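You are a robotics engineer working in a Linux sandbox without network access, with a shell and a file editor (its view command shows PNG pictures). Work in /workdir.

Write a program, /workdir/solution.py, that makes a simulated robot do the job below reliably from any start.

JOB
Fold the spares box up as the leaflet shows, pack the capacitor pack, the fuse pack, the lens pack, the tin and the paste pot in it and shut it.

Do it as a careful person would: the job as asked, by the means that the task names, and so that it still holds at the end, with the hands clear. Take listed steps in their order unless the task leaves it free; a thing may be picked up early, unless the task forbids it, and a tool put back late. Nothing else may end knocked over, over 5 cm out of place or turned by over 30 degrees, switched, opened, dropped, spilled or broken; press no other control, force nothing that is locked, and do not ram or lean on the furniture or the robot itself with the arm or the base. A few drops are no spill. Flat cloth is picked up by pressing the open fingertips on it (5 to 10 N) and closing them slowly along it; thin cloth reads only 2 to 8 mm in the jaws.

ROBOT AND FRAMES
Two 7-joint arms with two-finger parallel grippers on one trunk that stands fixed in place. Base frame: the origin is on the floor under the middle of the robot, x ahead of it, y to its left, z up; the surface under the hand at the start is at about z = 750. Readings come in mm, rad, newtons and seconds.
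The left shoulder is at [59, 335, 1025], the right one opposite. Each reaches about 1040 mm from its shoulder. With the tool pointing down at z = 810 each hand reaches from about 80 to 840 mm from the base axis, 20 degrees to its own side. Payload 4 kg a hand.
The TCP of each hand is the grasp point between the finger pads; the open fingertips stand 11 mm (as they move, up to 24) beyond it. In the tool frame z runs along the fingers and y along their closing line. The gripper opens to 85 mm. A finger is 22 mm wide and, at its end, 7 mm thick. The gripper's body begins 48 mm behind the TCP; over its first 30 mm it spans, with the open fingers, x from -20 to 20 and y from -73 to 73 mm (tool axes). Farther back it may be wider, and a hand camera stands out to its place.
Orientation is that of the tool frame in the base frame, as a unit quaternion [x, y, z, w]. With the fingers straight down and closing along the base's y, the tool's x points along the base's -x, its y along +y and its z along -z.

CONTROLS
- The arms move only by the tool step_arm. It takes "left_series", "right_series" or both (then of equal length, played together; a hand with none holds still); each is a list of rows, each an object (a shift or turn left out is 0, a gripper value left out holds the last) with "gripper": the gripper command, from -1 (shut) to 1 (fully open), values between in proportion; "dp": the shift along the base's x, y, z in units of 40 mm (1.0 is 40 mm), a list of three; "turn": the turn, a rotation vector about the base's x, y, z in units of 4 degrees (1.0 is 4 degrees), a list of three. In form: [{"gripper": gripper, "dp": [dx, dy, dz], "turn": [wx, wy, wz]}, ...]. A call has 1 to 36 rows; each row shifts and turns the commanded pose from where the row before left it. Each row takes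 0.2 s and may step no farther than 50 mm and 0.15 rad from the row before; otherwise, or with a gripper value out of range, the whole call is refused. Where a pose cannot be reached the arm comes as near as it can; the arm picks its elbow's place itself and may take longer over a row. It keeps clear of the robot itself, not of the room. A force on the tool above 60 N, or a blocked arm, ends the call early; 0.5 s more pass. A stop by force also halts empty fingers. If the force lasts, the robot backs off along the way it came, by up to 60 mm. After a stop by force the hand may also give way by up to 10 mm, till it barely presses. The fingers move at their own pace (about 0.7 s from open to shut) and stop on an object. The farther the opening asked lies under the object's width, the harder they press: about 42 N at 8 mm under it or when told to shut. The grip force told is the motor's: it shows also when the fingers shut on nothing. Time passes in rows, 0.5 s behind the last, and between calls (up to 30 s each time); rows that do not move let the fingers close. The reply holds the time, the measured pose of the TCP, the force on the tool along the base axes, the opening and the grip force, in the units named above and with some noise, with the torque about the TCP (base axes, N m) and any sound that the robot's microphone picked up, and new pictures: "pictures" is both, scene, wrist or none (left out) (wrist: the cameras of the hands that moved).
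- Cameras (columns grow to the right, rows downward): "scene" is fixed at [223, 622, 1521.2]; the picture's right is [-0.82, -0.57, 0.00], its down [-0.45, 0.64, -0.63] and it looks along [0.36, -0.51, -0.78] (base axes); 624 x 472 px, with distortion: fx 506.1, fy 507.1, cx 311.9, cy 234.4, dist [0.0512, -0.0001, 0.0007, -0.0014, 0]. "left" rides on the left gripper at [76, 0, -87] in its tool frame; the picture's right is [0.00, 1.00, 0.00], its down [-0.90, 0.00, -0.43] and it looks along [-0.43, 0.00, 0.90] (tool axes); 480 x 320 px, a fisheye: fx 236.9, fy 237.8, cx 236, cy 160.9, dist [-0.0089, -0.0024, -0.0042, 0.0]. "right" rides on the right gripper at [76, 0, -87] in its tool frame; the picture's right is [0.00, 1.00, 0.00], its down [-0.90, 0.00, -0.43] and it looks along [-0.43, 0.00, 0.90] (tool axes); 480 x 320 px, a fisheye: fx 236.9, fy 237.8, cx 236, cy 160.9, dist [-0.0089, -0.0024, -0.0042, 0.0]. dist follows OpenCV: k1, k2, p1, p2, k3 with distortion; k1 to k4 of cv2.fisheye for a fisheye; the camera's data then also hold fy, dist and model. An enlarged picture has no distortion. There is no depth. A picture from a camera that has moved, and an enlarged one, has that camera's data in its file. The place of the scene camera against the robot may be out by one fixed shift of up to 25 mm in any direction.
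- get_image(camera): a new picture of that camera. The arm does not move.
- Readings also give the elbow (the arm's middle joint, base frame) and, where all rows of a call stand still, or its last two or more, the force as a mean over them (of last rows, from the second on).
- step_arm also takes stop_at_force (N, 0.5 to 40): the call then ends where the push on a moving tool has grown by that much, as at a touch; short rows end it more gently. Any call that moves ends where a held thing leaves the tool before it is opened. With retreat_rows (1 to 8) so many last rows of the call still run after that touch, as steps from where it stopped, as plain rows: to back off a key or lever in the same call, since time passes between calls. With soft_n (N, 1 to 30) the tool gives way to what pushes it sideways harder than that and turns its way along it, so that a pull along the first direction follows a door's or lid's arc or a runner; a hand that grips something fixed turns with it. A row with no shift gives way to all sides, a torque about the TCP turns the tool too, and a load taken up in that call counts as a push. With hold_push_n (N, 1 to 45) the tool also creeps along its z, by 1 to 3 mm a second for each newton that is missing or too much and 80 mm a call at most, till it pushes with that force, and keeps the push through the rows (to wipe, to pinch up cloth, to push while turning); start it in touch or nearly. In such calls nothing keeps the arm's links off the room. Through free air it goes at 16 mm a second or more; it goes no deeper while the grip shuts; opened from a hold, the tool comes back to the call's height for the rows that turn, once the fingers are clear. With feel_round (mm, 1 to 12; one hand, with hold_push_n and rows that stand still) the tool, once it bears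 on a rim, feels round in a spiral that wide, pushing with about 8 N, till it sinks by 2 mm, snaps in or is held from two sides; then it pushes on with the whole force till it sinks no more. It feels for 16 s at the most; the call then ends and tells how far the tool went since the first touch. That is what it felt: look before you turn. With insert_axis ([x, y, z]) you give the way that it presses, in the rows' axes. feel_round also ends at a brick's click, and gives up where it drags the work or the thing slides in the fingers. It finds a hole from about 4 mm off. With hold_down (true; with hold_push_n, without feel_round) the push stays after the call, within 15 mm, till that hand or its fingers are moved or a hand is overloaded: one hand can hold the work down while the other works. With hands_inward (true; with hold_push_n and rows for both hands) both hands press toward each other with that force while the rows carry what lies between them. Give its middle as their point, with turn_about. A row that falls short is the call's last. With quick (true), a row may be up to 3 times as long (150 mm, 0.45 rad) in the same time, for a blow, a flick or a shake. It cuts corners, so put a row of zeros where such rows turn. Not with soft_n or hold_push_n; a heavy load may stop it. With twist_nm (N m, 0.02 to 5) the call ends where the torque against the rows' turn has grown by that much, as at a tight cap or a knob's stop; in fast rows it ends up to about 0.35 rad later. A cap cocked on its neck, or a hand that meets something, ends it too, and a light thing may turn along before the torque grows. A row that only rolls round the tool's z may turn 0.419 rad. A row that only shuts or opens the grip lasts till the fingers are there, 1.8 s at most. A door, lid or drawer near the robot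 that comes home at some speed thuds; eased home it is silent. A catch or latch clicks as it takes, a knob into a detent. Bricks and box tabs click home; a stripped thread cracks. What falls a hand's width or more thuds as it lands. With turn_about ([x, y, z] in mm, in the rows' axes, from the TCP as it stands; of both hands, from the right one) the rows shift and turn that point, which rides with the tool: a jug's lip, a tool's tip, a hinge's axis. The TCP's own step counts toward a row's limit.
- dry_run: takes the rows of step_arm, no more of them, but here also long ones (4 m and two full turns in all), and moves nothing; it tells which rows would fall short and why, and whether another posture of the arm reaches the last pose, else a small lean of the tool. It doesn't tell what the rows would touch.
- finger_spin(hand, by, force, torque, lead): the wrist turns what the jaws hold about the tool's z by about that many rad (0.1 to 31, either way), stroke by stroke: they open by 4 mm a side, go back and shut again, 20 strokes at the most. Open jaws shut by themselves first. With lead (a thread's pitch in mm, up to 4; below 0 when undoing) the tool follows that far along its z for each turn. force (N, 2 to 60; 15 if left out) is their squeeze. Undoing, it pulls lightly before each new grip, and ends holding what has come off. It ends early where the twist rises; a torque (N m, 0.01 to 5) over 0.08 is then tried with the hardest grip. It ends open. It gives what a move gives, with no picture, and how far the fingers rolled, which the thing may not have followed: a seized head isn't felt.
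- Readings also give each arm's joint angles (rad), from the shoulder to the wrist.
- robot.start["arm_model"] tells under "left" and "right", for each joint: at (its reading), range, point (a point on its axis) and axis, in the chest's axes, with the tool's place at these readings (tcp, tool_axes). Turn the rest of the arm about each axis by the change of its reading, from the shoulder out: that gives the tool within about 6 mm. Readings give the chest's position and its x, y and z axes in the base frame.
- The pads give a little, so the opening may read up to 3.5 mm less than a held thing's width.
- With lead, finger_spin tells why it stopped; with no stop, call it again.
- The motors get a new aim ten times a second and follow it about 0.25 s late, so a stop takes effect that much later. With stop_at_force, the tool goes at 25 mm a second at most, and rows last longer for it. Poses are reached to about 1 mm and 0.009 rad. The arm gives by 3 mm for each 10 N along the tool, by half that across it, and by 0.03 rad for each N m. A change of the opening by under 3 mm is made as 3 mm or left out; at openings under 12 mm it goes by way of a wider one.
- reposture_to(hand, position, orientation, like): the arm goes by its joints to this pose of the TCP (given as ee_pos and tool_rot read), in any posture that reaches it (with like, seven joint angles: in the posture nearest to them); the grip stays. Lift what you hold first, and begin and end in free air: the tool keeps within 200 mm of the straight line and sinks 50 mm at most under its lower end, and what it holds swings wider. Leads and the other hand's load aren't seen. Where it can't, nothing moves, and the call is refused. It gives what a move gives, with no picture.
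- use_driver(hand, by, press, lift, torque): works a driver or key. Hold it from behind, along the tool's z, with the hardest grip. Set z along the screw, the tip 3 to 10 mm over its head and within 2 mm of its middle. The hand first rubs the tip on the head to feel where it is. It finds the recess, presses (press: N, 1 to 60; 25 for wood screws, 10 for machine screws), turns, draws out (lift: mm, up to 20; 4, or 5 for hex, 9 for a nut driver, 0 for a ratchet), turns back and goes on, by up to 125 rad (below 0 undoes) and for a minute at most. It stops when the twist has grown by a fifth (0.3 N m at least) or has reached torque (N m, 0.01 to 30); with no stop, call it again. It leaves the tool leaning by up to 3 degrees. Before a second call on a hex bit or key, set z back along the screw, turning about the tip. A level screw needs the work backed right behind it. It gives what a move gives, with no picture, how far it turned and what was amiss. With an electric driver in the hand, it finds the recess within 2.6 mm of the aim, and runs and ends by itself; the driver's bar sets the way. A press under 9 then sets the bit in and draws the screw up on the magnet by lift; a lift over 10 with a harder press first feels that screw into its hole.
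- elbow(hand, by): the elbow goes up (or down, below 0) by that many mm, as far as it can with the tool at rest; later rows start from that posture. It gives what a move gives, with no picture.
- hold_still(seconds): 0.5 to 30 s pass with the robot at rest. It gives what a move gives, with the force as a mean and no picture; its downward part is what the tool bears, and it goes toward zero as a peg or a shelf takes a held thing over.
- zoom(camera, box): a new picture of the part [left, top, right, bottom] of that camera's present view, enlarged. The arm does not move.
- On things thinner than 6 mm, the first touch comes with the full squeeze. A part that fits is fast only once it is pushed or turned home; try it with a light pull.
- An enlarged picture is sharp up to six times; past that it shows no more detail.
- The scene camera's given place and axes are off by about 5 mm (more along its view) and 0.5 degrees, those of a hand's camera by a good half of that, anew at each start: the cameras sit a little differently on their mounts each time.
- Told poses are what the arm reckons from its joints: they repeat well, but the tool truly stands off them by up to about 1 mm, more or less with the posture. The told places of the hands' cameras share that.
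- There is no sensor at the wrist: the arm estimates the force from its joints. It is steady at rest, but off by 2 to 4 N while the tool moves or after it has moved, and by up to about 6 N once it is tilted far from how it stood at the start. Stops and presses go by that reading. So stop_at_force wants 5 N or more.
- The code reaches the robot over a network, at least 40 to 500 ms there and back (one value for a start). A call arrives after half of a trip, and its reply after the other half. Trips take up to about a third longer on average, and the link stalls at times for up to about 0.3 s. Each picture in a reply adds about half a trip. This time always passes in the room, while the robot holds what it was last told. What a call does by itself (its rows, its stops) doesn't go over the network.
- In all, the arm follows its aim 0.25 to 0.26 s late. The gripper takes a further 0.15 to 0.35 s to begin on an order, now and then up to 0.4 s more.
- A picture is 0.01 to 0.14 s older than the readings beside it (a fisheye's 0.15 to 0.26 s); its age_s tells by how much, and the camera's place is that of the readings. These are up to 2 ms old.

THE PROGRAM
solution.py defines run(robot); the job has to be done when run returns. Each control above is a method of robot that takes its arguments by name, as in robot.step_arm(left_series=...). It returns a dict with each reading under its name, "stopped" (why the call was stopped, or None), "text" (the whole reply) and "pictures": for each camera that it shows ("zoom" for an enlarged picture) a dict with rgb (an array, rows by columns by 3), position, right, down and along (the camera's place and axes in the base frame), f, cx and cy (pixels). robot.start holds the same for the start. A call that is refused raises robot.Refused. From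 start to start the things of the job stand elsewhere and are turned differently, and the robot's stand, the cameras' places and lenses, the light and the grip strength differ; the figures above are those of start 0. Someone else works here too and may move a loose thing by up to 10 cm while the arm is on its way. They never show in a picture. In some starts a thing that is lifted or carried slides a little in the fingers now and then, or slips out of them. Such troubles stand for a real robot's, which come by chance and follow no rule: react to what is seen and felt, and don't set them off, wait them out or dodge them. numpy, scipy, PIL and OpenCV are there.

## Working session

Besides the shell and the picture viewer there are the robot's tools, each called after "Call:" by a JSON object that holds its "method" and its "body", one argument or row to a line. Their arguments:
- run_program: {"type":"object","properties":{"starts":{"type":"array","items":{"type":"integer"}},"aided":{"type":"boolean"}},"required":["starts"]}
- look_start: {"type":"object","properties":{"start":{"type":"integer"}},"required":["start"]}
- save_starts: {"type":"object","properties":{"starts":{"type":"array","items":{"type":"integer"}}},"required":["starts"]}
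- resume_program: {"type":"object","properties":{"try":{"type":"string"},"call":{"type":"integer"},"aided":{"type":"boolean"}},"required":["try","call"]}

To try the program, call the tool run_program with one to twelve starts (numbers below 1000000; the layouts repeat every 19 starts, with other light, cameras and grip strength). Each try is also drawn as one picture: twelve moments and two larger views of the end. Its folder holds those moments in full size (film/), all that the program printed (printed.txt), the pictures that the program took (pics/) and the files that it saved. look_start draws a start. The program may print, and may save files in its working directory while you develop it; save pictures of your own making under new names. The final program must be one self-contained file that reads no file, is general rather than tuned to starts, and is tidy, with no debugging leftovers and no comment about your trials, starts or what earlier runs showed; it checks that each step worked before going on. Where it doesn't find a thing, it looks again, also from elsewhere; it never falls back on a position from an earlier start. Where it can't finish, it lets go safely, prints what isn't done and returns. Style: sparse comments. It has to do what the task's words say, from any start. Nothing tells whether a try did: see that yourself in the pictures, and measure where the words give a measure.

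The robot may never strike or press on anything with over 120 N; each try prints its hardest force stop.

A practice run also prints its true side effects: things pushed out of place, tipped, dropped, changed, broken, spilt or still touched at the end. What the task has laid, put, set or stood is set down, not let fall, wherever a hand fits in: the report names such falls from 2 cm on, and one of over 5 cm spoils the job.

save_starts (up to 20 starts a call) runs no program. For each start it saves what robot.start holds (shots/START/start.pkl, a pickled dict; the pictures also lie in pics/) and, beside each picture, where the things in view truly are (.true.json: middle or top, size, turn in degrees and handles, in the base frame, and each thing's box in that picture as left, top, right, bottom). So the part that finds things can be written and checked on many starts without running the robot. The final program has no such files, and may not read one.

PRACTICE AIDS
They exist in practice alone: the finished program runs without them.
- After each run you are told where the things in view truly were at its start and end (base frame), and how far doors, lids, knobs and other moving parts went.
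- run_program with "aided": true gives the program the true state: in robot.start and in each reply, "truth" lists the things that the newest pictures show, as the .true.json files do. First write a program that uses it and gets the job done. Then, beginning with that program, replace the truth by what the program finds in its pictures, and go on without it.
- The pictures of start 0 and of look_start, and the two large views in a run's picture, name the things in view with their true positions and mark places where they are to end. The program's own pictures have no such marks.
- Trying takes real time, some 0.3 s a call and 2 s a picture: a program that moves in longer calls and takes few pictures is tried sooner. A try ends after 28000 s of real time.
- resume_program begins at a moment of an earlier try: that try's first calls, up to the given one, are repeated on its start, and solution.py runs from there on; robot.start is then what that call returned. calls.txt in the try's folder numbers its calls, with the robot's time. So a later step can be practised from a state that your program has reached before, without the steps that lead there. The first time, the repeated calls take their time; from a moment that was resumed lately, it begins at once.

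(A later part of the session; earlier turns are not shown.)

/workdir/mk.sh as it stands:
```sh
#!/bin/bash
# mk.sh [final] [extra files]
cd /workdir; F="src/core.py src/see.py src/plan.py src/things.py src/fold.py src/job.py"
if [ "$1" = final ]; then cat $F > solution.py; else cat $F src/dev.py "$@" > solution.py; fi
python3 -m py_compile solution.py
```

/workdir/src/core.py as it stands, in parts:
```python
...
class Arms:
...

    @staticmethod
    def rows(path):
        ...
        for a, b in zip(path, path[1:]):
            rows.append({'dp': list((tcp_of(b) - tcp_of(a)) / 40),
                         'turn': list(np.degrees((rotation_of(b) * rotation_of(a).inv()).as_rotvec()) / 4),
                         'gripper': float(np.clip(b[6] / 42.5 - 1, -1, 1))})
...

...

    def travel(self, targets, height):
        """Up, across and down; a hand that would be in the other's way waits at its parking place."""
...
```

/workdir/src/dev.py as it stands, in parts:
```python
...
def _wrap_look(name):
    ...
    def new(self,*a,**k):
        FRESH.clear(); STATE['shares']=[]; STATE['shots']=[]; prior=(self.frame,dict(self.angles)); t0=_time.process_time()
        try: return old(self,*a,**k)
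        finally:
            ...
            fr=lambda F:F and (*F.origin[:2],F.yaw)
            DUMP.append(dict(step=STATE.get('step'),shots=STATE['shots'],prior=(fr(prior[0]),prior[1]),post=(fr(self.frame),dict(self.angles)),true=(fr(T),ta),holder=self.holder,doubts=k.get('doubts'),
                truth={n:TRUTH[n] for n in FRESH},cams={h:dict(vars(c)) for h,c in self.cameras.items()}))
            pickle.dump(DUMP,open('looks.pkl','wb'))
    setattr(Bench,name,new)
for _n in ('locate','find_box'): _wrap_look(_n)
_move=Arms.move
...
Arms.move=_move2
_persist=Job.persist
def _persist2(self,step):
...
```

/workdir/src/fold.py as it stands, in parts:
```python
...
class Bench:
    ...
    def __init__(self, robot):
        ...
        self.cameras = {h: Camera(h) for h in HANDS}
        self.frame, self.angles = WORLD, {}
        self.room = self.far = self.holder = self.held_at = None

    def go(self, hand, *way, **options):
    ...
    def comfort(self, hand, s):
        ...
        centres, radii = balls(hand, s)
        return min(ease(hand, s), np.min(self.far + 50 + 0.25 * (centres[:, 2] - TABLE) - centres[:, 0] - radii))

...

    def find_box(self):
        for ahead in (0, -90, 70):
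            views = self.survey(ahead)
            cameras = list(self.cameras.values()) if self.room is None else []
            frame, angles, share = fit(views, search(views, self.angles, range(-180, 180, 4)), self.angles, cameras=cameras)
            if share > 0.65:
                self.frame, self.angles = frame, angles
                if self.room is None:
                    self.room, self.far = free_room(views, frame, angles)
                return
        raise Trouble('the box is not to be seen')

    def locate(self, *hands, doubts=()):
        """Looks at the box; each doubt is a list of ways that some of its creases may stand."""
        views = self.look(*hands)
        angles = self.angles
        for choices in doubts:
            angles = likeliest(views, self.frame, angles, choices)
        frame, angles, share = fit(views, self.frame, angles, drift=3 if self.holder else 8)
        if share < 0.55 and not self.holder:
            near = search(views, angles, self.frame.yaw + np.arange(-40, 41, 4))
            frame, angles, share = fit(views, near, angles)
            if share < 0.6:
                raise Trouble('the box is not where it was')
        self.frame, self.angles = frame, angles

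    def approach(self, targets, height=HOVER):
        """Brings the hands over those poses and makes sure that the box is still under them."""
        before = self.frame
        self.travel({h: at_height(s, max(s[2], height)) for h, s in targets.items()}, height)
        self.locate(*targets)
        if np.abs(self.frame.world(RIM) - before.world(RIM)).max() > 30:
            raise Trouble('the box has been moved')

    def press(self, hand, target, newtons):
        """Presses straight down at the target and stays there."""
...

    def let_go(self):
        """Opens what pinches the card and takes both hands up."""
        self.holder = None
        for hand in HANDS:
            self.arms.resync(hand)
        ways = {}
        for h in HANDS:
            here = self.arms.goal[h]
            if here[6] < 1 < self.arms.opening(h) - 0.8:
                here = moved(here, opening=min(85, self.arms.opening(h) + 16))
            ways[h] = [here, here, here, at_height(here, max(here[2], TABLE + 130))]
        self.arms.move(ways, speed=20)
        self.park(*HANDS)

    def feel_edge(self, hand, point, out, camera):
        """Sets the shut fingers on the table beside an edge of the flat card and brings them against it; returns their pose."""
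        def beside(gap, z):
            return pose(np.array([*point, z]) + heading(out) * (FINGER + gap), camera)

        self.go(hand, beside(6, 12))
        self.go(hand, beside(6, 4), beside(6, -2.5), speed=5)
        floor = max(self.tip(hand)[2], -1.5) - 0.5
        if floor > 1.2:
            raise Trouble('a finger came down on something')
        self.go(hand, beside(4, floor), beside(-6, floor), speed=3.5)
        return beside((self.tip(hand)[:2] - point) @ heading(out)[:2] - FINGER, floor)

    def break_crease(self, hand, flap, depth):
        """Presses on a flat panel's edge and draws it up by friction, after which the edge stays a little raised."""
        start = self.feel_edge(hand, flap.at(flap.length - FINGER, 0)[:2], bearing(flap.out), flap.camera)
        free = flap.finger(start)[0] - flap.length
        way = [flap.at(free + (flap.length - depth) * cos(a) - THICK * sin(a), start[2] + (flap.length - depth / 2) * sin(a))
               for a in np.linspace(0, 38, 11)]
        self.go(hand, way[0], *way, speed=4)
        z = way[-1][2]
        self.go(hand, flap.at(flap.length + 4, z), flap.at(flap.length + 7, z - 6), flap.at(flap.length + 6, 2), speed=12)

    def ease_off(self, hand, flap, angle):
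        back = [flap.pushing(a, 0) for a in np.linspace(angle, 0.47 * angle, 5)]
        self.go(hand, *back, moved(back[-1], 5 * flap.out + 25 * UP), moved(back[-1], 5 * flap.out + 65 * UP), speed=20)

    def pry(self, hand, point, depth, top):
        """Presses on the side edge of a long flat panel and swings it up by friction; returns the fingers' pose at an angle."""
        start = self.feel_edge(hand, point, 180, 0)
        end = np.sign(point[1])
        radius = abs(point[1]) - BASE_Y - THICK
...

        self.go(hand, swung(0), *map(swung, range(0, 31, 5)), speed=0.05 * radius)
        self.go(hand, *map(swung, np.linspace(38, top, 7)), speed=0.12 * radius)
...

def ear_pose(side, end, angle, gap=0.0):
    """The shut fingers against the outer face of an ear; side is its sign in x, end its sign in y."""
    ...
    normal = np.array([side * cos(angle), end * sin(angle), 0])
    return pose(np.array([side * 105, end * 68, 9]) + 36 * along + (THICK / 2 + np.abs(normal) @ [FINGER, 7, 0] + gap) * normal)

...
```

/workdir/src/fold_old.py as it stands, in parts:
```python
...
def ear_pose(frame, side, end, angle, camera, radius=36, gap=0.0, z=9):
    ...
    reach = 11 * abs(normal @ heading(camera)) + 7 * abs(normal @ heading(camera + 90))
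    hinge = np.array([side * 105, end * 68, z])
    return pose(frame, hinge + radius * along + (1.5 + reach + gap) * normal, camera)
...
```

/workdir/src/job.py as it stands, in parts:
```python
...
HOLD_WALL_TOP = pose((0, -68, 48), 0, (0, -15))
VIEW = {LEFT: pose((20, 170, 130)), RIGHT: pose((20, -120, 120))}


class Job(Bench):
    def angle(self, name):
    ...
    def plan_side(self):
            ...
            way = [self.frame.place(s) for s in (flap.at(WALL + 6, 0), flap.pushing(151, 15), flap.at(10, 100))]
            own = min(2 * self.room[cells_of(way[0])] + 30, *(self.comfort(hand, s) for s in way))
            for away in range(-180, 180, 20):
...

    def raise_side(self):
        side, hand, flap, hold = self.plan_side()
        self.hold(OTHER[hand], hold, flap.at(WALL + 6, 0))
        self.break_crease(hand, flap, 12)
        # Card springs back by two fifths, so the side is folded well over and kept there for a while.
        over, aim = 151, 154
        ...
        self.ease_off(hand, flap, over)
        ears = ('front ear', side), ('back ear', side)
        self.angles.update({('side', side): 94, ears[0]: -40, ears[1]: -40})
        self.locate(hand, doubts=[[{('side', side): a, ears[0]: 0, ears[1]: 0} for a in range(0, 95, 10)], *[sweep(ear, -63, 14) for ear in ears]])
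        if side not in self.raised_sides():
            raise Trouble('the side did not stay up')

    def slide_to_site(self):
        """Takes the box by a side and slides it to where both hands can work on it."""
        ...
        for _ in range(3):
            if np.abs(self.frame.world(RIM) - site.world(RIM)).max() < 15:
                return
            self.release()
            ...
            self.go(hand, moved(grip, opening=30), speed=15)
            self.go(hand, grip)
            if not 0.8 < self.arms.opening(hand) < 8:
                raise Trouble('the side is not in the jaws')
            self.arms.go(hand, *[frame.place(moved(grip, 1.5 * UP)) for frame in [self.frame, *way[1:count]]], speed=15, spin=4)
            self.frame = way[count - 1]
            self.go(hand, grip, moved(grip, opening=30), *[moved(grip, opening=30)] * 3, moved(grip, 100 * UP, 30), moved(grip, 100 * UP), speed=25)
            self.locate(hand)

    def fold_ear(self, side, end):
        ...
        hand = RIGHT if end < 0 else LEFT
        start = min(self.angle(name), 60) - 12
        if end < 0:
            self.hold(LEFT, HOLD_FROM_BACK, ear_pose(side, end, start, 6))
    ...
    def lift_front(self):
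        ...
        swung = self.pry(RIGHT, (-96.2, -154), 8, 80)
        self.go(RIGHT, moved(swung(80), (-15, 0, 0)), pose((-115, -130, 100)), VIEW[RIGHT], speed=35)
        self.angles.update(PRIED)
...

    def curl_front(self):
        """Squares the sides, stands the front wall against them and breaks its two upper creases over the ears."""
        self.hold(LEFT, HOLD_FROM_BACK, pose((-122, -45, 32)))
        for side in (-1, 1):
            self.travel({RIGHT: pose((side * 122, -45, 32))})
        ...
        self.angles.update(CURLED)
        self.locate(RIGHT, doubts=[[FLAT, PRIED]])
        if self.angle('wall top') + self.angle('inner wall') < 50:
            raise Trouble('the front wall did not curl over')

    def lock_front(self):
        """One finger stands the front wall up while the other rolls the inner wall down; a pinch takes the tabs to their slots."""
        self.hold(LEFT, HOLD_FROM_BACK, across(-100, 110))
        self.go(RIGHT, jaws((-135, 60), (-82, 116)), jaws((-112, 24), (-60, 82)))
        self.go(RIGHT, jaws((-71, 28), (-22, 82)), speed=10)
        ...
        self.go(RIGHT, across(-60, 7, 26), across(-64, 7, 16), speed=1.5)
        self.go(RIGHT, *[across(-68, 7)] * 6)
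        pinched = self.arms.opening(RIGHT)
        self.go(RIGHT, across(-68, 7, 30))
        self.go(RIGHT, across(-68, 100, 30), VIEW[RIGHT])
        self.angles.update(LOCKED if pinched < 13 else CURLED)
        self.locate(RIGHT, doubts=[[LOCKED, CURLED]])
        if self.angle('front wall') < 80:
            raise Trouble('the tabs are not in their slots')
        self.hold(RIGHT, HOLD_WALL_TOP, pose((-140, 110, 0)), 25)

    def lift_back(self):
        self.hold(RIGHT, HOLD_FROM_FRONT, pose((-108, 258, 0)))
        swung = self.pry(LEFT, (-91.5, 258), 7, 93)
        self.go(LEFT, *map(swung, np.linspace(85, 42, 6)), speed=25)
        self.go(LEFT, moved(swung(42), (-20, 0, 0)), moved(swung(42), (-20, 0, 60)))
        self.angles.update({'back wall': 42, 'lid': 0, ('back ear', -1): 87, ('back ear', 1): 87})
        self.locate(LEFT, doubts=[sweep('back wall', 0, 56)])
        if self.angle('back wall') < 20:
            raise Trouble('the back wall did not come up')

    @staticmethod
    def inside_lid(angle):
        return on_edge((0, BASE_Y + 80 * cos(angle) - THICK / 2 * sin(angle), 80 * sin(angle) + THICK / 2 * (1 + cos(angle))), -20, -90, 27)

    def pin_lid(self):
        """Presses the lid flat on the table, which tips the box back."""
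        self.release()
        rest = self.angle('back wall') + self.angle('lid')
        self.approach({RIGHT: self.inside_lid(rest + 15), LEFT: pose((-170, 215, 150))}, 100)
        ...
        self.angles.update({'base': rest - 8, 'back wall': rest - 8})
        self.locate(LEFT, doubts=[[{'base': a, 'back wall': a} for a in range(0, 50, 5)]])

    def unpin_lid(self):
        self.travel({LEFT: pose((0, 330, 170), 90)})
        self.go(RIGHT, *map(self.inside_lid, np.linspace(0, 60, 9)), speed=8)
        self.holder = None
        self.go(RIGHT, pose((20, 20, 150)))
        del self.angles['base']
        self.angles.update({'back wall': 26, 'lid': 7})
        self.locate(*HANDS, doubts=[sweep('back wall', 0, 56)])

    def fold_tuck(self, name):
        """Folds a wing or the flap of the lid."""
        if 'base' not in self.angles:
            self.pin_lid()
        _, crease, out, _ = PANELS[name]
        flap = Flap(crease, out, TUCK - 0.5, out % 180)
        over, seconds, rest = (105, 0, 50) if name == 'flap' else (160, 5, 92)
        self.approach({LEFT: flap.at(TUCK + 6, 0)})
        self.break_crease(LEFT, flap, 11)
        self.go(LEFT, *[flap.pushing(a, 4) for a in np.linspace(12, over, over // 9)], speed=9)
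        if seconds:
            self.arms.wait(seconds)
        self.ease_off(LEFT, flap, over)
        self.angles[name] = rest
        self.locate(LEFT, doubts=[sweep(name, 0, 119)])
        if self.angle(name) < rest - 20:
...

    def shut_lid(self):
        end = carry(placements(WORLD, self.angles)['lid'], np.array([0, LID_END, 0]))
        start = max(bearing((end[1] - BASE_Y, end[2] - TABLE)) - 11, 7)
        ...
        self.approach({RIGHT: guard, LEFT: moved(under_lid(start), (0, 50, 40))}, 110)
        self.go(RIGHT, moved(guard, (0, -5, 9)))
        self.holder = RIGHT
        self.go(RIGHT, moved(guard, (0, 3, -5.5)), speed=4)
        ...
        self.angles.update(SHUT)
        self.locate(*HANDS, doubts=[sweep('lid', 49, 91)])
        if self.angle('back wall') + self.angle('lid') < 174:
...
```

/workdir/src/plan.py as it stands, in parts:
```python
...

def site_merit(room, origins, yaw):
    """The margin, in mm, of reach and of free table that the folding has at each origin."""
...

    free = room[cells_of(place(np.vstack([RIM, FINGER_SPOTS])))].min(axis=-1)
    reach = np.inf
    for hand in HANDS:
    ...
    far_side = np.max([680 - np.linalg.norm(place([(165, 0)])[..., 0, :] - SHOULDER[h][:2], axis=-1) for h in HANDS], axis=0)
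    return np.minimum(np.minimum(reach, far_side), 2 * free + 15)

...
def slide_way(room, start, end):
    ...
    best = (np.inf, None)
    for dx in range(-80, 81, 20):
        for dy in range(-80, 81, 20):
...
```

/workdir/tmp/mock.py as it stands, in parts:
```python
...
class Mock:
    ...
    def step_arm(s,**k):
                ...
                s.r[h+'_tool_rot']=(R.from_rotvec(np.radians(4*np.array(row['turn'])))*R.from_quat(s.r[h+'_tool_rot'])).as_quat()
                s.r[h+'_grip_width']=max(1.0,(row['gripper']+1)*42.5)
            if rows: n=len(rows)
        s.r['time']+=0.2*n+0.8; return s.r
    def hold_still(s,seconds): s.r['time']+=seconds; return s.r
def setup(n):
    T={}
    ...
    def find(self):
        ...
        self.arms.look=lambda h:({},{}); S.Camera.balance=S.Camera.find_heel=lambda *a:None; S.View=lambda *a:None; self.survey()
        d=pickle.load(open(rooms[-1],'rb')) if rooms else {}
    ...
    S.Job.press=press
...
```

```bash
cd /workdir && python3 - <<'E'
def sub(f,a,b,n=1):
    s=open(f).read(); assert s.count(a)>=1,(f,a); open(f,'w').write(s.replace(a,b,n))
def between(f,a,b,new):
    s=open(f).read(); i=s.index(a); j=s.index(b,i) if b else len(s); open(f,'w').write(s[:i]+new+s[j:])
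C='src/core.py'
sub(C,"'dp': list((tcp_of(b) - tcp_of(a)) / 40),","'dp': list(np.round((tcp_of(b) - tcp_of(a)) / 40, 7)),")
sub(C,"'turn': list(np.degrees((rotation_of(b) * rotation_of(a).inv()).as_rotvec()) / 4),","'turn': list(np.round((rotation_of(b) * rotation_of(a).inv()).as_rotvec(degrees=True) / 4, 7)),")
sub(C,'''    def travel(self, targets, height):''','''    def grip(self, hand, opening):
        """Moves the fingers alone and returns the opening that they reach."""
        s = self.goal[hand]
        self.go(hand, moved(s, tcp_of(s) - tcp_of(moved(s, opening=opening)), opening))
        return self.opening(hand)

    def travel(self, targets, height):''')
P='src/plan.py'
sub(P,"    free = room[cells_of(place(np.vstack([RIM, FINGER_SPOTS])))].min(axis=-1)\n","    free = np.minimum(2 * room.free[cells_of(place(FINGER_SPOTS))].min(axis=-1) + 15, 1.5 * room.gap[cells_of(place(RIM))].min(axis=-1))\n")
sub(P,"np.minimum(np.minimum(reach, far_side), 2 * free + 15)","np.min([reach, far_side, free], axis=0)")
between(P,"    for dx in range(-80, 81, 20):",None,'''    for dx, dy, (early, late) in itertools.product(range(-90, 91, 15), range(-90, 121, 15), ((0, 0), (0.2, 0), (0, 0.2), (0.2, 0.2))):
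        via = (a + b) / 2 + [dx, dy, 0]
        stations = [(a, 0), (via, early * turn), (via, (1 - late) * turn), (b, turn)]
        way = [about(p + t * (q - p), start.yaw + u + t * (v - u))
               for (p, u), (q, v), count in zip(stations, stations[1:], (4, 12, 4)) for t in np.arange(1, count + 1) / count]
        squeeze = sum(np.sum(np.maximum(0, 18 - room.gap[cells_of(f.world(RIM))]) ** 2) for f in way) / 30
        cost = squeeze + 0.2 * (np.linalg.norm(via - a) + np.linalg.norm(b - via))
        if cost < best[0]:
            best = (cost, way)
    return best[1]
''')
F='src/fold.py'
sub(F,'''        self.frame, self.angles = WORLD, {}
        self.room = self.far = self.holder = self.held_at = None
''','''        self.frame, self.angles, self.doubts = WORLD, {}, []
        self.room = self.holder = self.held_at = None
''')
sub(F,"self.far + 50","self.room.far + 50")
between(F,"    def find_box(self):","    def press(",'''    def find_box(self):
        for ahead in (0, -90, 70):
            views = self.survey(ahead)
            yaws = self.frame.yaw + np.arange(-60, 61, 4) if self.room and not ahead else range(-180, 180, 4)
            cameras = [] if self.room else list(self.cameras.values())
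            frame, angles, share = interpret(views, search(views, self.angles, yaws), self.angles, self.doubts, cameras=cameras)
            if share > 0.65:
                self.frame, self.angles, self.doubts = frame, angles, []
                self.room = self.room or Room(views, frame, angles)
                return
        raise Trouble('the box is not to be seen')

    def locate(self, *hands):
        """Looks at the box from where the hands are, and settles the doubts about its creases."""
        views = self.look(*hands)
        for hand in set(hands) - {self.holder}:
            self.arms.true_up(hand)
        best = interpret(views, self.frame, self.angles, self.doubts, drift=3 if self.holder else 8)
        if best[2] < 0.7:
            wide = interpret(views, self.frame, self.angles, self.doubts, reaches=(28, 18, 10, 6, 3), drift=15)
            best = wide if wide[2] > best[2] + 0.15 else best
        if best[2] < 0.45:
            raise Trouble('the box is not where it was')
        self.frame, self.angles, self.doubts = *best[:2], []

    def approach(self, targets, height=HOVER):
        """Brings the hands over those poses and makes sure that the box is still under them."""
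        before = self.frame
        self.travel({h: at_height(s, max(s[2], height)) for h, s in targets.items()}, height)
        self.locate(*targets)
        if distance_between(self.frame, before) > 30:
            raise Trouble('the box has been moved')

''')
between(F,"    def let_go(self):","    def ease_off(",'''    def let_go(self):
        """Opens what pinches the card and takes the hands away, the one that holds the box last."""
        for hand in sorted(HANDS, key=lambda h: h == self.holder):
            with suppress(Trouble):
                if self.arms.goal[hand][6] < 1.8 < self.arms.opening(hand) < 22:
                    self.arms.grip(hand, self.arms.opening(hand) + 20)
                self.arms.go(hand, at_height(self.arms.goal[hand], max(self.arms.goal[hand][2], TABLE + 130)), speed=20)
        self.holder = None
        with suppress(Trouble):
            self.park(*HANDS)

    def lean_on_edge(self, hand, point, out, camera, newtons):
        """Sets the shut fingers on the table beside an edge of the flat card and leans them on it.

        Returns their pose at the edge, and how far beyond it they are sent to press with that force."""
        def beside(gap, z):
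            return pose(np.array([*point, z]) + heading(out) * (FINGER + gap), camera)

        self.go(hand, beside(6, 12))
        free = self.force(hand)
        self.go(hand, beside(6, 4), beside(6, -2.5), speed=5)
        low = max(self.tip(hand)[2], -1.5) - 2.5
        if low > -0.8:
            raise Trouble('a finger came down on something')
        edge, depth = 0, 10
        self.go(hand, beside(4, low + 1))
        for _ in range(2):
            sent = edge - depth
            self.go(hand, beside(sent, low), speed=3.5)
            edge = (self.tip(hand)[:2] - point) @ heading(out)[:2] - FINGER
            depth = newtons * np.clip((edge - sent) / max(1, (self.force(hand) - free) @ heading(out)), 0.48, 0.95)
        return beside(edge, low), depth

    def break_crease(self, hand, flap):
        """Presses on a flat panel's edge and draws it up by friction, after which the edge stays a little raised."""
        start, depth = self.lean_on_edge(hand, flap.at(flap.length - FINGER, 0)[:2], bearing(flap.out), flap.camera, 19)
        free = flap.finger(start)[0] - flap.length
        way = [flap.at(free + (flap.length - depth) * cos(a) - THICK * sin(a), start[2] + (flap.length - 3) * sin(a))
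               for a in np.linspace(0, 38, 11)]
        self.go(hand, *way, speed=4)
        z = way[-1][2]
        self.go(hand, flap.at(flap.length + 4, z), flap.at(flap.length + 7, z - 6), flap.at(flap.length + 6, 2), speed=12)

''')
sub(F,"def pry(self, hand, point, depth, top):","def pry(self, hand, point, top):")
sub(F,"        start = self.feel_edge(hand, point, 180, 0)\n","        start, depth = self.lean_on_edge(hand, point, 180, 0, 13)\n")
sub(F,"self.go(hand, swung(0), *map(swung, range(0, 31, 5))","self.go(hand, *map(swung, range(0, 31, 5))")
sub(F,'''def ear_pose(side, end, angle, gap=0.0):''','''def ear_pose(side, end, angle, z=9, gap=0.0):''')
sub(F,"np.array([side * 105, end * 68, 9])","np.array([side * 105, end * 68, z])")
sub(P,"def site_merit(",'''def distance_between(a, b):
    return np.abs(a.world(RIM) - b.world(RIM)).max()


def site_merit(''')

J='src/job.py'
sub(J,"class Job(Bench):","class Folding(Bench):")
sub(J,"2 * self.room[cells_of(way[0])]","2 * self.room.free[cells_of(way[0])]")
sub(J,'''    def raise_side(self):
''','''    def raise_side(self, count):
        if len(self.raised_sides()) >= count:
            return
''')
sub(J,'''        self.break_crease(hand, flap, 12)
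''','''        ears = ('front ear', side), ('back ear', side)
        self.doubts = [[{('side', side): a, ears[0]: 0, ears[1]: 0} for a in range(0, 95, 10)], *[sweep(ear, -63, 14) for ear in ears]]
        self.break_crease(hand, flap)
''')
sub(J,'''        ears = ('front ear', side), ('back ear', side)
        self.angles.update({('side', side): 94, ears[0]: -40, ears[1]: -40})
        self.locate(hand, doubts=[[{('side', side): a, ears[0]: 0, ears[1]: 0} for a in range(0, 95, 10)], *[sweep(ear, -63, 14) for ear in ears]])
''','''        self.angles.update({('side', side): 94, ears[0]: -40, ears[1]: -40})
        self.locate(hand)
''')
sub(J,"            if np.abs(self.frame.world(RIM) - site.world(RIM)).max() < 15:\n","            if distance_between(self.frame, site) < slack:\n")
sub(J,"def slide_to_site(self):","def slide_to_site(self, slack=15):")
sub(J,'''            self.go(hand, grip)
            if not 0.8 < self.arms.opening(hand) < 8:
''','''            if not 0.8 < self.arms.grip(hand, 0) < 8:
''')
sub(J,'''            self.go(hand, grip, moved(grip, opening=30), *[moved(grip, opening=30)] * 3, moved(grip, 100 * UP, 30), moved(grip, 100 * UP), speed=25)
''','''            self.go(hand, grip)
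            self.arms.grip(hand, 30)
            self.go(hand, moved(grip, 100 * UP, 30), moved(grip, 100 * UP), speed=25)
''')
between(J,"        start = min(self.angle(name), 60) - 12\n","    def curl_front",'''        if self.angle(name) > 65:
            return
        start = self.angle(name) - 12
        ready = ear_pose(side, end, start, 7, 6)
        if end < 0:
            self.hold(LEFT, HOLD_FROM_BACK, ready)
        else:
            self.hold(RIGHT, HOLD_WALL_TOP, ready, 25)
        self.doubts = [sweep(name, -56, 112)]
        self.go(hand, ready, speed=25)
        # The finger rises where the ear's tip passes the slot, so that friction keeps the tip from dropping in.
        self.go(hand, *[ear_pose(side, end, a, np.interp(a, (55, 118, 145), (7, 17, 9))) for a in np.linspace(start, 155, 18)], speed=12)
        back = [ear_pose(side, end, a, np.interp(a, (85, 130), (14, 9))) for a in np.linspace(155, 65, 6)]
        self.go(hand, *back, at_height(back[-1], 75), pose((side * 120 - 45, end * 96, 100)), speed=25)
        self.angles.update({name: 83, ('side', side): 86 if end < 0 else 90})
        self.locate(hand)
        if self.angle(name) < 65:
            raise Trouble('the ear did not stay in')

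    def lift_front(self):
        if self.angle('front wall') > 14:
            return
        self.hold(LEFT, HOLD_FROM_BACK, pose((-113, -154, 0)))
        self.doubts = [sweep('front wall', 0, 56)]
        swung = self.pry(RIGHT, (-96.2, -154), 80)
        self.go(RIGHT, moved(swung(80), (-20, 0, 0)), pose((-115, -130, 100)), VIEW[RIGHT], speed=35)
        self.angles.update(PRIED)
        self.locate(RIGHT)
        if self.angle('front wall') < 14:
            raise Trouble('the front wall did not come up')

''')
sub(J,'''        self.hold(LEFT, HOLD_FROM_BACK, pose((-122, -45, 32)))
''','''        if self.angle('wall top') > 30:
            return
        self.hold(LEFT, HOLD_FROM_BACK, pose((-122, -45, 32)))
        self.doubts = [[FLAT, PRIED, CURLED]]
''')
sub(J,'''        self.locate(RIGHT, doubts=[[FLAT, PRIED]])
        if self.angle('wall top') + self.angle('inner wall') < 50:
''','''        self.locate(RIGHT)
        if self.angle('wall top') < 30:
''')
sub(J,'''        self.hold(LEFT, HOLD_FROM_BACK, across(-100, 110))
''','''        if self.angle('front wall') > 80:
            return
        self.hold(LEFT, HOLD_FROM_BACK, jaws((-135, 75), (-72, 105)))
        self.doubts = [[LOCKED, CURLED]]
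''')
between(J,"        self.go(RIGHT, *[across(-68, 7)] * 6)","    @staticmethod",'''        self.go(RIGHT, *[across(-68, 7)] * 6)
        pinched = self.arms.opening(RIGHT)
        self.arms.grip(RIGHT, pinched + 20)
        self.go(RIGHT, across(-68, 100, pinched + 20), VIEW[RIGHT])
        self.angles.update(LOCKED if pinched < 13 else CURLED)
        self.locate(RIGHT)
        if self.angle('front wall') < 80:
            raise Trouble('the tabs are not in their slots')

    def seat_tabs(self):
        self.hold(RIGHT, HOLD_WALL_TOP, pose((-140, 110, 0)), 25)
        if self.tip(RIGHT)[2] > 51:
            raise Trouble('the tabs did not go home')

    def lift_back(self):
        if self.angle('back wall') > 20:
            return
        self.hold(RIGHT, HOLD_FROM_FRONT, pose((-108, 258, 0)))
        self.doubts = [sweep('back wall', 0, 56)]
        swung = self.pry(LEFT, (-91.5, 258), 93)
        self.go(LEFT, *map(swung, np.linspace(85, 42, 6)), speed=25)
        self.go(LEFT, moved(swung(42), (-25, 0, 0)), moved(swung(42), (-25, 0, 60)))
        self.angles.update({'back wall': 42, 'lid': 0, ('back ear', -1): 87, ('back ear', 1): 87})
        self.locate(LEFT)
        if self.angle('back wall') < 20:
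            raise Trouble('the back wall did not come up')

''')
sub(J,'''        self.locate(LEFT, doubts=[[{'base': a, 'back wall': a} for a in range(0, 50, 5)]])

    def unpin_lid(self):
        self.travel({LEFT: pose((0, 330, 170), 90)})
        self.go(RIGHT, *map(self.inside_lid, np.linspace(0, 60, 9)), speed=8)
        self.holder = None
        self.go(RIGHT, pose((20, 20, 150)))
        del self.angles['base']
        self.angles.update({'back wall': 26, 'lid': 7})
        self.locate(*HANDS, doubts=[sweep('back wall', 0, 56)])
''','''        self.doubts = [[{'base': a, 'back wall': a} for a in range(0, 50, 5)]]
        self.locate(LEFT)

    def note_lid_free(self):
        if self.angles.pop('base', None) is not None:
            self.angles.update({'back wall': 26, 'lid': 7})
            self.doubts = [sweep('back wall', 0, 56), *[doubt for doubt in self.doubts if 'base' not in doubt[0]]]

    def unpin_lid(self):
        if 'base' in self.angles:
            self.travel({LEFT: WATCH})
            self.go(RIGHT, *map(self.inside_lid, np.linspace(0, 60, 9)), speed=8)
            self.holder = None
            self.go(RIGHT, pose((20, 20, 150)))
            self.note_lid_free()
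            self.locate(*HANDS)
''')
between(J,"        if 'base' not in self.angles:\n            self.pin_lid()","        self.go(LEFT, *[flap.pushing(a, 4)",'''        _, crease, out, _ = PANELS[name]
        flap = Flap(crease, out, TUCK - 0.5, out % 180)
        over, seconds, rest = (105, 0, 50) if name == 'flap' else (160, 5, 92)
        if self.angle(name) > rest - 20:
            return
        if 'base' not in self.angles:
            self.pin_lid()
        self.approach({LEFT: flap.at(TUCK + 6, 0)})
        self.doubts = [sweep(name, 0, 119)]
        self.break_crease(LEFT, flap)
''')
sub(J,"self.locate(LEFT, doubts=[sweep(name, 0, 119)])","self.locate(LEFT)")
sub(J,'''    def shut_lid(self):
''','''    def is_shut(self):
        return self.angle('back wall') + self.angle('lid') > 174

    def shut_lid(self):
        if self.is_shut():
            return
''')
sub(J,'''        self.go(RIGHT, moved(guard, (0, -5, 9)))
''','''        self.doubts = [[{'back wall': min(a, 88) - 7 * (a < 95), 'lid': max(a - 88, 7)} for a in range(12, 181, 7)]]
        self.go(RIGHT, moved(guard, (0, -5, 9)))
''')
between(J,"        self.locate(*HANDS, doubts=[sweep('lid', 49, 91)])",None,'''        self.locate(*HANDS)
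        if not self.is_shut():
            raise Trouble('the lid did not stay shut')


# ---------------------------------------------------------------- packing

LOOKOUTS = [pose((500, y, TABLE + 170), camera) for y, camera in ((-330, 90), (-150, 90), (30, 90), (-20, -60), (-180, -70), (-330, -90))]
LOW_CARRY, HIGH_CARRY = 38, 57  # heights of a carried thing's underside: over the other things, and over the box's wall


class Job(Folding):
    def __init__(self, robot):
        super().__init__(robot)
        self.places = {}

    def notice(self, views):
        for name in THINGS:
            score, place = max((spot(view, name) for view in views), key=lambda found: found[0])
            if score > 0.42:
                self.places[name] = place

    def seek(self, name):
        for index in range(0, len(LOOKOUTS), 2):
            if name not in self.places:
                views = []
                for lookout in LOOKOUTS[index:index + 2]:
                    self.arms.travel({RIGHT: lookout}, 150)
                    views += self.look(RIGHT)
                self.notice(views)
        if name not in self.places:
            raise Trouble(f'the {name} is not to be seen')

    def is_packed(self, name):
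        return name in self.places and np.abs(self.frame.local(self.places[name].origin)[:2] - THINGS[name][1]).max() < 12

    def plan_grip(self, name):
        """The pose across the thing's width with most room for the fingers and the arm, and its lean toward the camera."""
        place, width = self.places[name], THINGS[name][0][0]
        options = []
        for turn, lean in itertools.product(range(0, 360, 15 if is_round(name) else 180), (0, -12, 12, -24, 24)):
            camera = place.yaw + turn
            grip = pose(place.world(14 * UP), camera, lean * heading(camera), width + 22)
            fingers = Frame(*grip[:2], camera).world([(x, side * (width / 2 + y), 0) for x in (-11, 11) for y in (10, 22) for side in (-1, 1)])
            walls = np.abs((np.abs(self.frame.local(fingers)[:, :2]) - (BASE_X, 68)).max(axis=1)) - 6
            room = np.min([walls, *[outside(other, at.local(fingers) @ [1, 1j, 0]) for other, at in self.places.items() if other != name]])
            margins = min(room, 10) + min(ease(RIGHT, grip), 20) + 0.2 * min(self.comfort(RIGHT, grip), 20)
            options.append((margins - 0.4 * abs(lean) - 0.02 * abs(wrap(camera - self.arms.goal[RIGHT][3])), grip, lean))
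        return max(options, key=lambda option: option[0])[1:]

    def hover_over(self, name):
        """Brings the right hand over the thing, following it if it has been moved."""
        for _ in range(4):
            self.seek(name)
            grip, _ = self.plan_grip(name)
            self.arms.travel({RIGHT: moved(at_height(grip, TABLE + HOVER), -20 * heading(grip[3]))}, 100)
            before = self.places.pop(name)
            self.notice(self.look(RIGHT))
            self.arms.true_up(RIGHT)
            if name in self.places and np.linalg.norm(self.places[name].origin - before.origin) < 20:
                return
        raise Trouble(f'the {name} is not where it was seen')

    def set_down(self, target, opening):
        self.arms.go(RIGHT, moved(target, 28 * UP), speed=20)
        self.arms.go(RIGHT, moved(target, -6 * UP), speed=4, stop_at_force=8)
        if self.arms.measured(RIGHT)[2] > target[2] + 15:
            raise Trouble('something lies in the way')
        self.arms.grip(RIGHT, opening)
        self.arms.go(RIGHT, at_height(self.arms.goal[RIGHT], TABLE + 95), speed=25)

    def carry_in(self, name, lean):
        (width, _, _), (x, y), _ = THINGS[name]
        taken = self.arms.goal[RIGHT]
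        hang = taken[2] - TABLE - UNDER_THINGS

        def held(y, underside):
            return pose((x, y, underside + hang), 90, (0, lean))

        low = LOW_CARRY if self.frame.local(taken[:3])[1] < -120 else HIGH_CARRY
        self.arms.go(RIGHT, at_height(taken, TABLE + low + hang), self.frame.place(held(-125, low)), speed=25)
        self.locate(*HANDS)
        if self.arms.opening(RIGHT) < width - 10:
            raise Trouble(f'the {name} slipped out')
        self.go(RIGHT, held(-125, low), held(-115, HIGH_CARRY), held(y, HIGH_CARRY), speed=25)
        self.set_down(self.frame.place(held(y, THICK)), width + 10)

    def pack(self, name):
        if self.is_packed(name):
            return
        self.travel({LEFT: WATCH}, 150)
        self.hover_over(name)
        if self.is_packed(name):
            return
        grip, lean = self.plan_grip(name)
        width = THINGS[name][0][0]
        del self.places[name]
        self.arms.travel({RIGHT: moved(grip, 26 * UP)}, HOVER)
        if self.arms.go(RIGHT, grip, speed=5, stop_at_force=10):
            raise Trouble(f'a finger came down on something beside the {name}')
        try:
            if self.arms.grip(RIGHT, 0) < width - 10:
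                raise Trouble(f'the {name} is not in the jaws')
            taken = self.arms.goal[RIGHT]
            self.carry_in(name, lean)
        except Trouble:
            if self.arms.goal[RIGHT][6] == 0 and self.arms.opening(RIGHT) >= width - 10:
                self.arms.travel({RIGHT: moved(taken, 28 * UP)}, HOVER)
                self.set_down(taken, grip[6])
            raise
        self.shift(RIGHT, (0, -25, 0))
        self.notice(self.look(RIGHT))
        if not self.is_packed(name):
            raise Trouble(f'the {name} is not in its place')

    def check_packing(self):
        self.travel({LEFT: WATCH, RIGHT: pose((0, -35, 120), 90, opening=85)}, 120)
        self.locate(*HANDS)
        self.places.clear()
        self.notice(self.look(RIGHT))
        for name in THINGS:
            self.pack(name)

    def steps(self):
        yield 'finding the box', self.find_box
        yield 'raising the sides', partial(self.raise_side, 1)
        yield 'raising the sides', self.slide_to_site
        yield 'raising the sides', partial(self.raise_side, 2)
        for side in (1, -1):
            yield 'folding the front ears in', partial(self.fold_ear, side, -1)
        yield 'raising the front wall', self.lift_front
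        yield 'rolling the front wall over', self.curl_front
        yield 'putting the tabs in their slots', self.lock_front
        yield 'putting the tabs in their slots', self.seat_tabs
        for side in (-1, 1):
            yield 'folding the back ears in', partial(self.fold_ear, side, 1)
        yield 'raising the back wall', self.lift_back
        for name in (('wing', -1), ('wing', 1), 'flap'):
            yield 'folding the wings and the flap', partial(self.fold_tuck, name)
        yield 'folding the wings and the flap', self.unpin_lid
        for name in THINGS:
            yield f'packing the {name}', partial(self.pack, name)
        yield 'checking the packing', self.check_packing
        yield 'shutting the lid', self.shut_lid

    def recover(self):
        self.let_go()
        self.note_lid_free()
        self.find_box()
        if self.raised_sides() and self.angle('lid') < 45:
            self.slide_to_site(45)

    def persist(self, step):
        for attempt in range(ATTEMPTS):
            try:
                if attempt:
                    self.recover()
                return step()
            except Trouble:
                if attempt == ATTEMPTS - 1:
                    raise


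def run(robot):
    job = Job(robot)
    steps = list(job.steps())
    for index, (_, step) in enumerate(steps):
        try:
            job.persist(step)
        except Trouble as trouble:
            print(f'Stopped: {trouble}. Not done:', ', '.join(dict.fromkeys(name for name, _ in steps[index:])))
            break
    job.let_go()
''')
sub(J,"VIEW = {LEFT: pose((20, 170, 130)), RIGHT: pose((20, -120, 120))}\n","VIEW, WATCH = pose((20, -120, 120)), pose((0, 260, 190))\nATTEMPTS = 4\n")
s=open(J).read().replace('VIEW[RIGHT]','VIEW'); open(J,'w').write(s)

D='src/dev.py'
sub(D,"holder=self.holder,doubts=k.get('doubts'),","holder=self.holder,doubts=doubts,")
sub(D,"t0=_time.process_time()\n","t0=_time.process_time(); doubts=list(self.doubts)\n")
sub(D,"            pickle.dump(DUMP,open('looks.pkl','wb'))\n","            pickle.dump(DUMP,open('looks.pkl','wb'))\n            if self.room and not STATE.get('room'): STATE['room']=1; pickle.dump(vars(self.room),open('room.pkl','wb'))\n")
between(D,"_persist=Job.persist",None,'''_notice=Job.notice; ITEMS=[]
def _notice2(self,views):
    before=dict(self.places); res={n:max((spot(v,n) for v in views),key=lambda f:f[0]) for n in THINGS}; _notice(self,views); out=[]
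    for n,(q,f) in res.items():
        t=TRUTH.get(n) if n in FRESH else None
        if q>0.3 or t: out.append('%s %.2f %s'%(n[:3],q,('%.0f,%.0f'%tuple(f.origin[:2]-t['centre'][:2]) if t else 'at%.0f,%.0f'%tuple(self.frame.local(f.origin)[:2])) if q>0.3 else ''))
    say('   i%d c%d'%(len(ITEMS),STATE.get('calls',0)),' | '.join(out))
    ITEMS.append(dict(shots=STATE['shots'][-len(views):],truth={n:TRUTH[n] for n in FRESH},cams={h:dict(vars(c)) for h,c in self.cameras.items()})); pickle.dump(ITEMS,open('items.pkl','wb')); FRESH.clear()
Job.notice=_notice2
_elbow=Arms.raise_elbow
def _elbow2(self,hand):
    d=lambda:np.linalg.norm(posture(hand,self.goal[hand])[1]-self.reading[hand+'_elbow']); a=d(); _elbow(self,hand)
    if a>55: LOG.write('## elbow %s %.0f->%.0f off %.1f\\n'%(hand,a,d(),np.linalg.norm(tcp_of(self.goal[hand])-self.reading[hand+'_ee_pos'])))
    if a>55 and d()>45: say('  ELBOW c%d %s %.0f->%.0f'%(STATE.get('calls',0),hand,a,d()))
Arms.raise_elbow=_elbow2
_persist=Job.persist; SAVED={}
def _persist2(self,step):
    STATE['job']=self; index=STATE['index']=STATE.get('index',-1)+1
    if index<STATE.get('from',0): return
    if 'restore' in STATE:
        d=STATE.pop('restore'); self.arms.goal=d.pop('goal'); self.frame=Frame(*d.pop('frame')); self.places={n:Frame(*f) for n,f in d.pop('places').items()}
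        for h,c in d.pop('cams').items(): vars(self.cameras[h]).update(c)
        self.room=Room.__new__(Room); vars(self.room).update(d.pop('room')); STATE['calls']=d.pop('calls'); vars(self).update(d)
        for H in (HOLD_FROM_BACK,HOLD_FROM_FRONT,HOLD_WALL_TOP):
            if self.held_at is not None and np.allclose(H,self.held_at): self.held_at=H
    fr=lambda F:(*F.origin[:2],F.yaw)
    SAVED[index]=dict(goal=dict(self.arms.goal),frame=fr(self.frame),places={n:fr(f) for n,f in self.places.items()},cams={h:dict(vars(c)) for h,c in self.cameras.items()},calls=STATE.get('calls',0),angles=dict(self.angles),holder=self.holder,held_at=self.held_at)
    pickle.dump(SAVED,open('saved.pkl','wb'))
    nm=step.func.__name__+str(list(step.args)) if isinstance(step,partial) else step.__name__; STATE['step']=nm
    def logged():
        say('%s s%d c%d t%.0f at %s %.0f'%(nm,index,STATE.get('calls',0),self.arms.reading['time'],self.frame.origin[:2].round(),self.frame.yaw))
        try: step()
        except Trouble as e:
            say('  TROUBLE c%d:'%STATE.get('calls',0),str(e)[:100]); raise
    return _persist(self,logged)
Job.persist=_persist2
_recover=Job.recover
def _recover2(self):
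    try: _recover(self)
    except Trouble as e:
        say('  TROUBLE in recover c%d:'%STATE.get('calls',0),str(e)[:100]); raise
Job.recover=_recover2
''')
E
cat > tmp/res.py <<'E'
# res.py run start step -> exp/resume.py
import sys,pickle,base64,zlib,glob,numpy as np
run,start,step=map(int,sys.argv[1:4]); d='/workdir/runs/%03d_start%d'%(run,start)
s=pickle.load(open(d+'/saved.pkl','rb'))[step]; s['room']=pickle.load(open(d+'/room.pkl','rb'))
open('/workdir/exp/resume.py','w').write("import base64,zlib\nSTATE['from']=%d; STATE['restore']=pickle.loads(zlib.decompress(base64.b64decode(%r)))\n"%(step,base64.b64encode(zlib.compress(pickle.dumps(s)))))
print('call',s['calls'])
E
python3 - <<'E'
s=open('/workdir/tmp/mock.py').read()
s=s.replace("    def hold_still(s,seconds)","    class Refused(Exception): pass\n    def elbow(s,hand,by): return s.r\n    def hold_still(s,seconds)")
s=s.replace("max(1.0,(row['gripper']+1)*42.5)","max(getattr(s,'w',1.0) if h=='right' else 1.0,(row['gripper']+1)*42.5)")
i=s.index("        d=pickle.load(open(rooms[-1]"); j=s.index("    S.Job.find_box=find")
s=s[:i]+'''        d=pickle.load(open(rooms[-1],'rb')) if rooms else {}
        self.room=S.Room.__new__(S.Room)
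        if d.get('gap') is not None: vars(self.room).update(d); return
        X,Y=np.meshgrid(S.MAP_X,S.MAP_Y,indexing='ij'); self.room.far=700
        self.room.gap=np.minimum(730-X,np.min([np.hypot(X-T[k]['centre'][0],Y-T[k]['centre'][1])-45 for k in S.THINGS],axis=0)); self.room.free=np.minimum(X-260,self.room.gap)
    packed=set()
    def notice(self,views):
        for k in S.THINGS: self.places[k]=S.Frame(*self.frame.world((*S.THINGS[k][1],0))[:2],self.frame.yaw+90) if k in packed else S.Frame(*T[k]['centre'][:2],T[k]['yaw'])
    S.Job.notice=notice
    def pack(self,name):
        self.arms.robot.w=S.THINGS[name][0][0]; PACK(self,name); self.arms.robot.w=1
    def carry_in(self,name,lean):
        CARRY(self,name,lean); packed.add(name)
        if lean: S.say('  lean',lean)
    S.Job.pack=pack; S.Job.carry_in=carry_in; S.Arms.raise_elbow=lambda *a:None; S.STATE['index']=-1
'''+s[j:]
s=s.replace("def setup(n):","PACK,CARRY=S.Job.pack,S.Job.carry_in\ndef setup(n):")
s=s.replace("S.Job.locate=lambda self,*a,**k:None","S.Job.locate=lambda self,*a,**k:setattr(self,'doubts',[])")
s=s.replace("self.go(hand,S.moved(target,10*S.UP),target); self.holder=hand","self.go(hand,S.moved(target,10*S.UP),target); self.holder=hand; self.held_at=target")
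s=s.replace("step=l.split(' c')[0]","step=l.split(' s')[0]")
open('/workdir/tmp/mock.py','w').write(s)
E
./mk.sh && time python3 tmp/mock.py 0 2 9 12 16 2>&1 | cut -c1-170 | head -60
```

```text
== 0 t533 ['[455. 135.] -35']
   pack['paste pot']   lean -12
== 2 t540 ['[470.  80.] -10']
== 9 t531 ['[470.  80.] -10']
   pack['fuse pack']   lean -24
   pack['paste pot']   lean 12
== 12 t533 ['[455. 145.] -35']
== 16 t536 ['[470.  80.] -10']
   pack['paste pot']   EASE -9 right at 2 of 5 pack 1348
real	0m41.450s
user	0m40.728s
sys	0m0.552s
```

```bash
cd /workdir && python3 - <<'E'
def sub(f,a,b,n=1):
    s=open(f).read(); assert s.count(a)>=1,(f,a); open(f,'w').write(s.replace(a,b,n))
sub('src/job.py','''        try:
            if self.arms.grip(RIGHT, 0) < width - 10:
                raise Trouble(f'the {name} is not in the jaws')
            taken = self.arms.goal[RIGHT]
            self.carry_in''','''        if self.arms.grip(RIGHT, 0) < width - 10:
            raise Trouble(f'the {name} is not in the jaws')
        taken = self.arms.goal[RIGHT]
        try:
            self.carry_in''')
E
./mk.sh && (python3 tmp/mock.py 1 3 4 5 6 7 8 > tmp/m1.txt 2>&1 & python3 tmp/mock.py 10 11 13 14 15 17 18 > tmp/m2.txt 2>&1; wait); cat tmp/m1.txt tmp/m2.txt | cut -c1-150 | grep -v "^==" | head -20
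```

```text
   pack['fuse pack']   EASE 1 right at 2 of 5 pack 1348
   shut_lid   EASE 3 left at 2 of 5 approach 827
   shut_lid   EASE -11 right at 0 of 1 shut_lid 1237
   shut_lid   EASE -18 right at 0 of 1 shut_lid 1239
   shut_lid   EASE -16 right at 1 of 4 shut_lid 1246
   pack['paste pot']   EASE 2 right at 2 of 5 pack 1348
```

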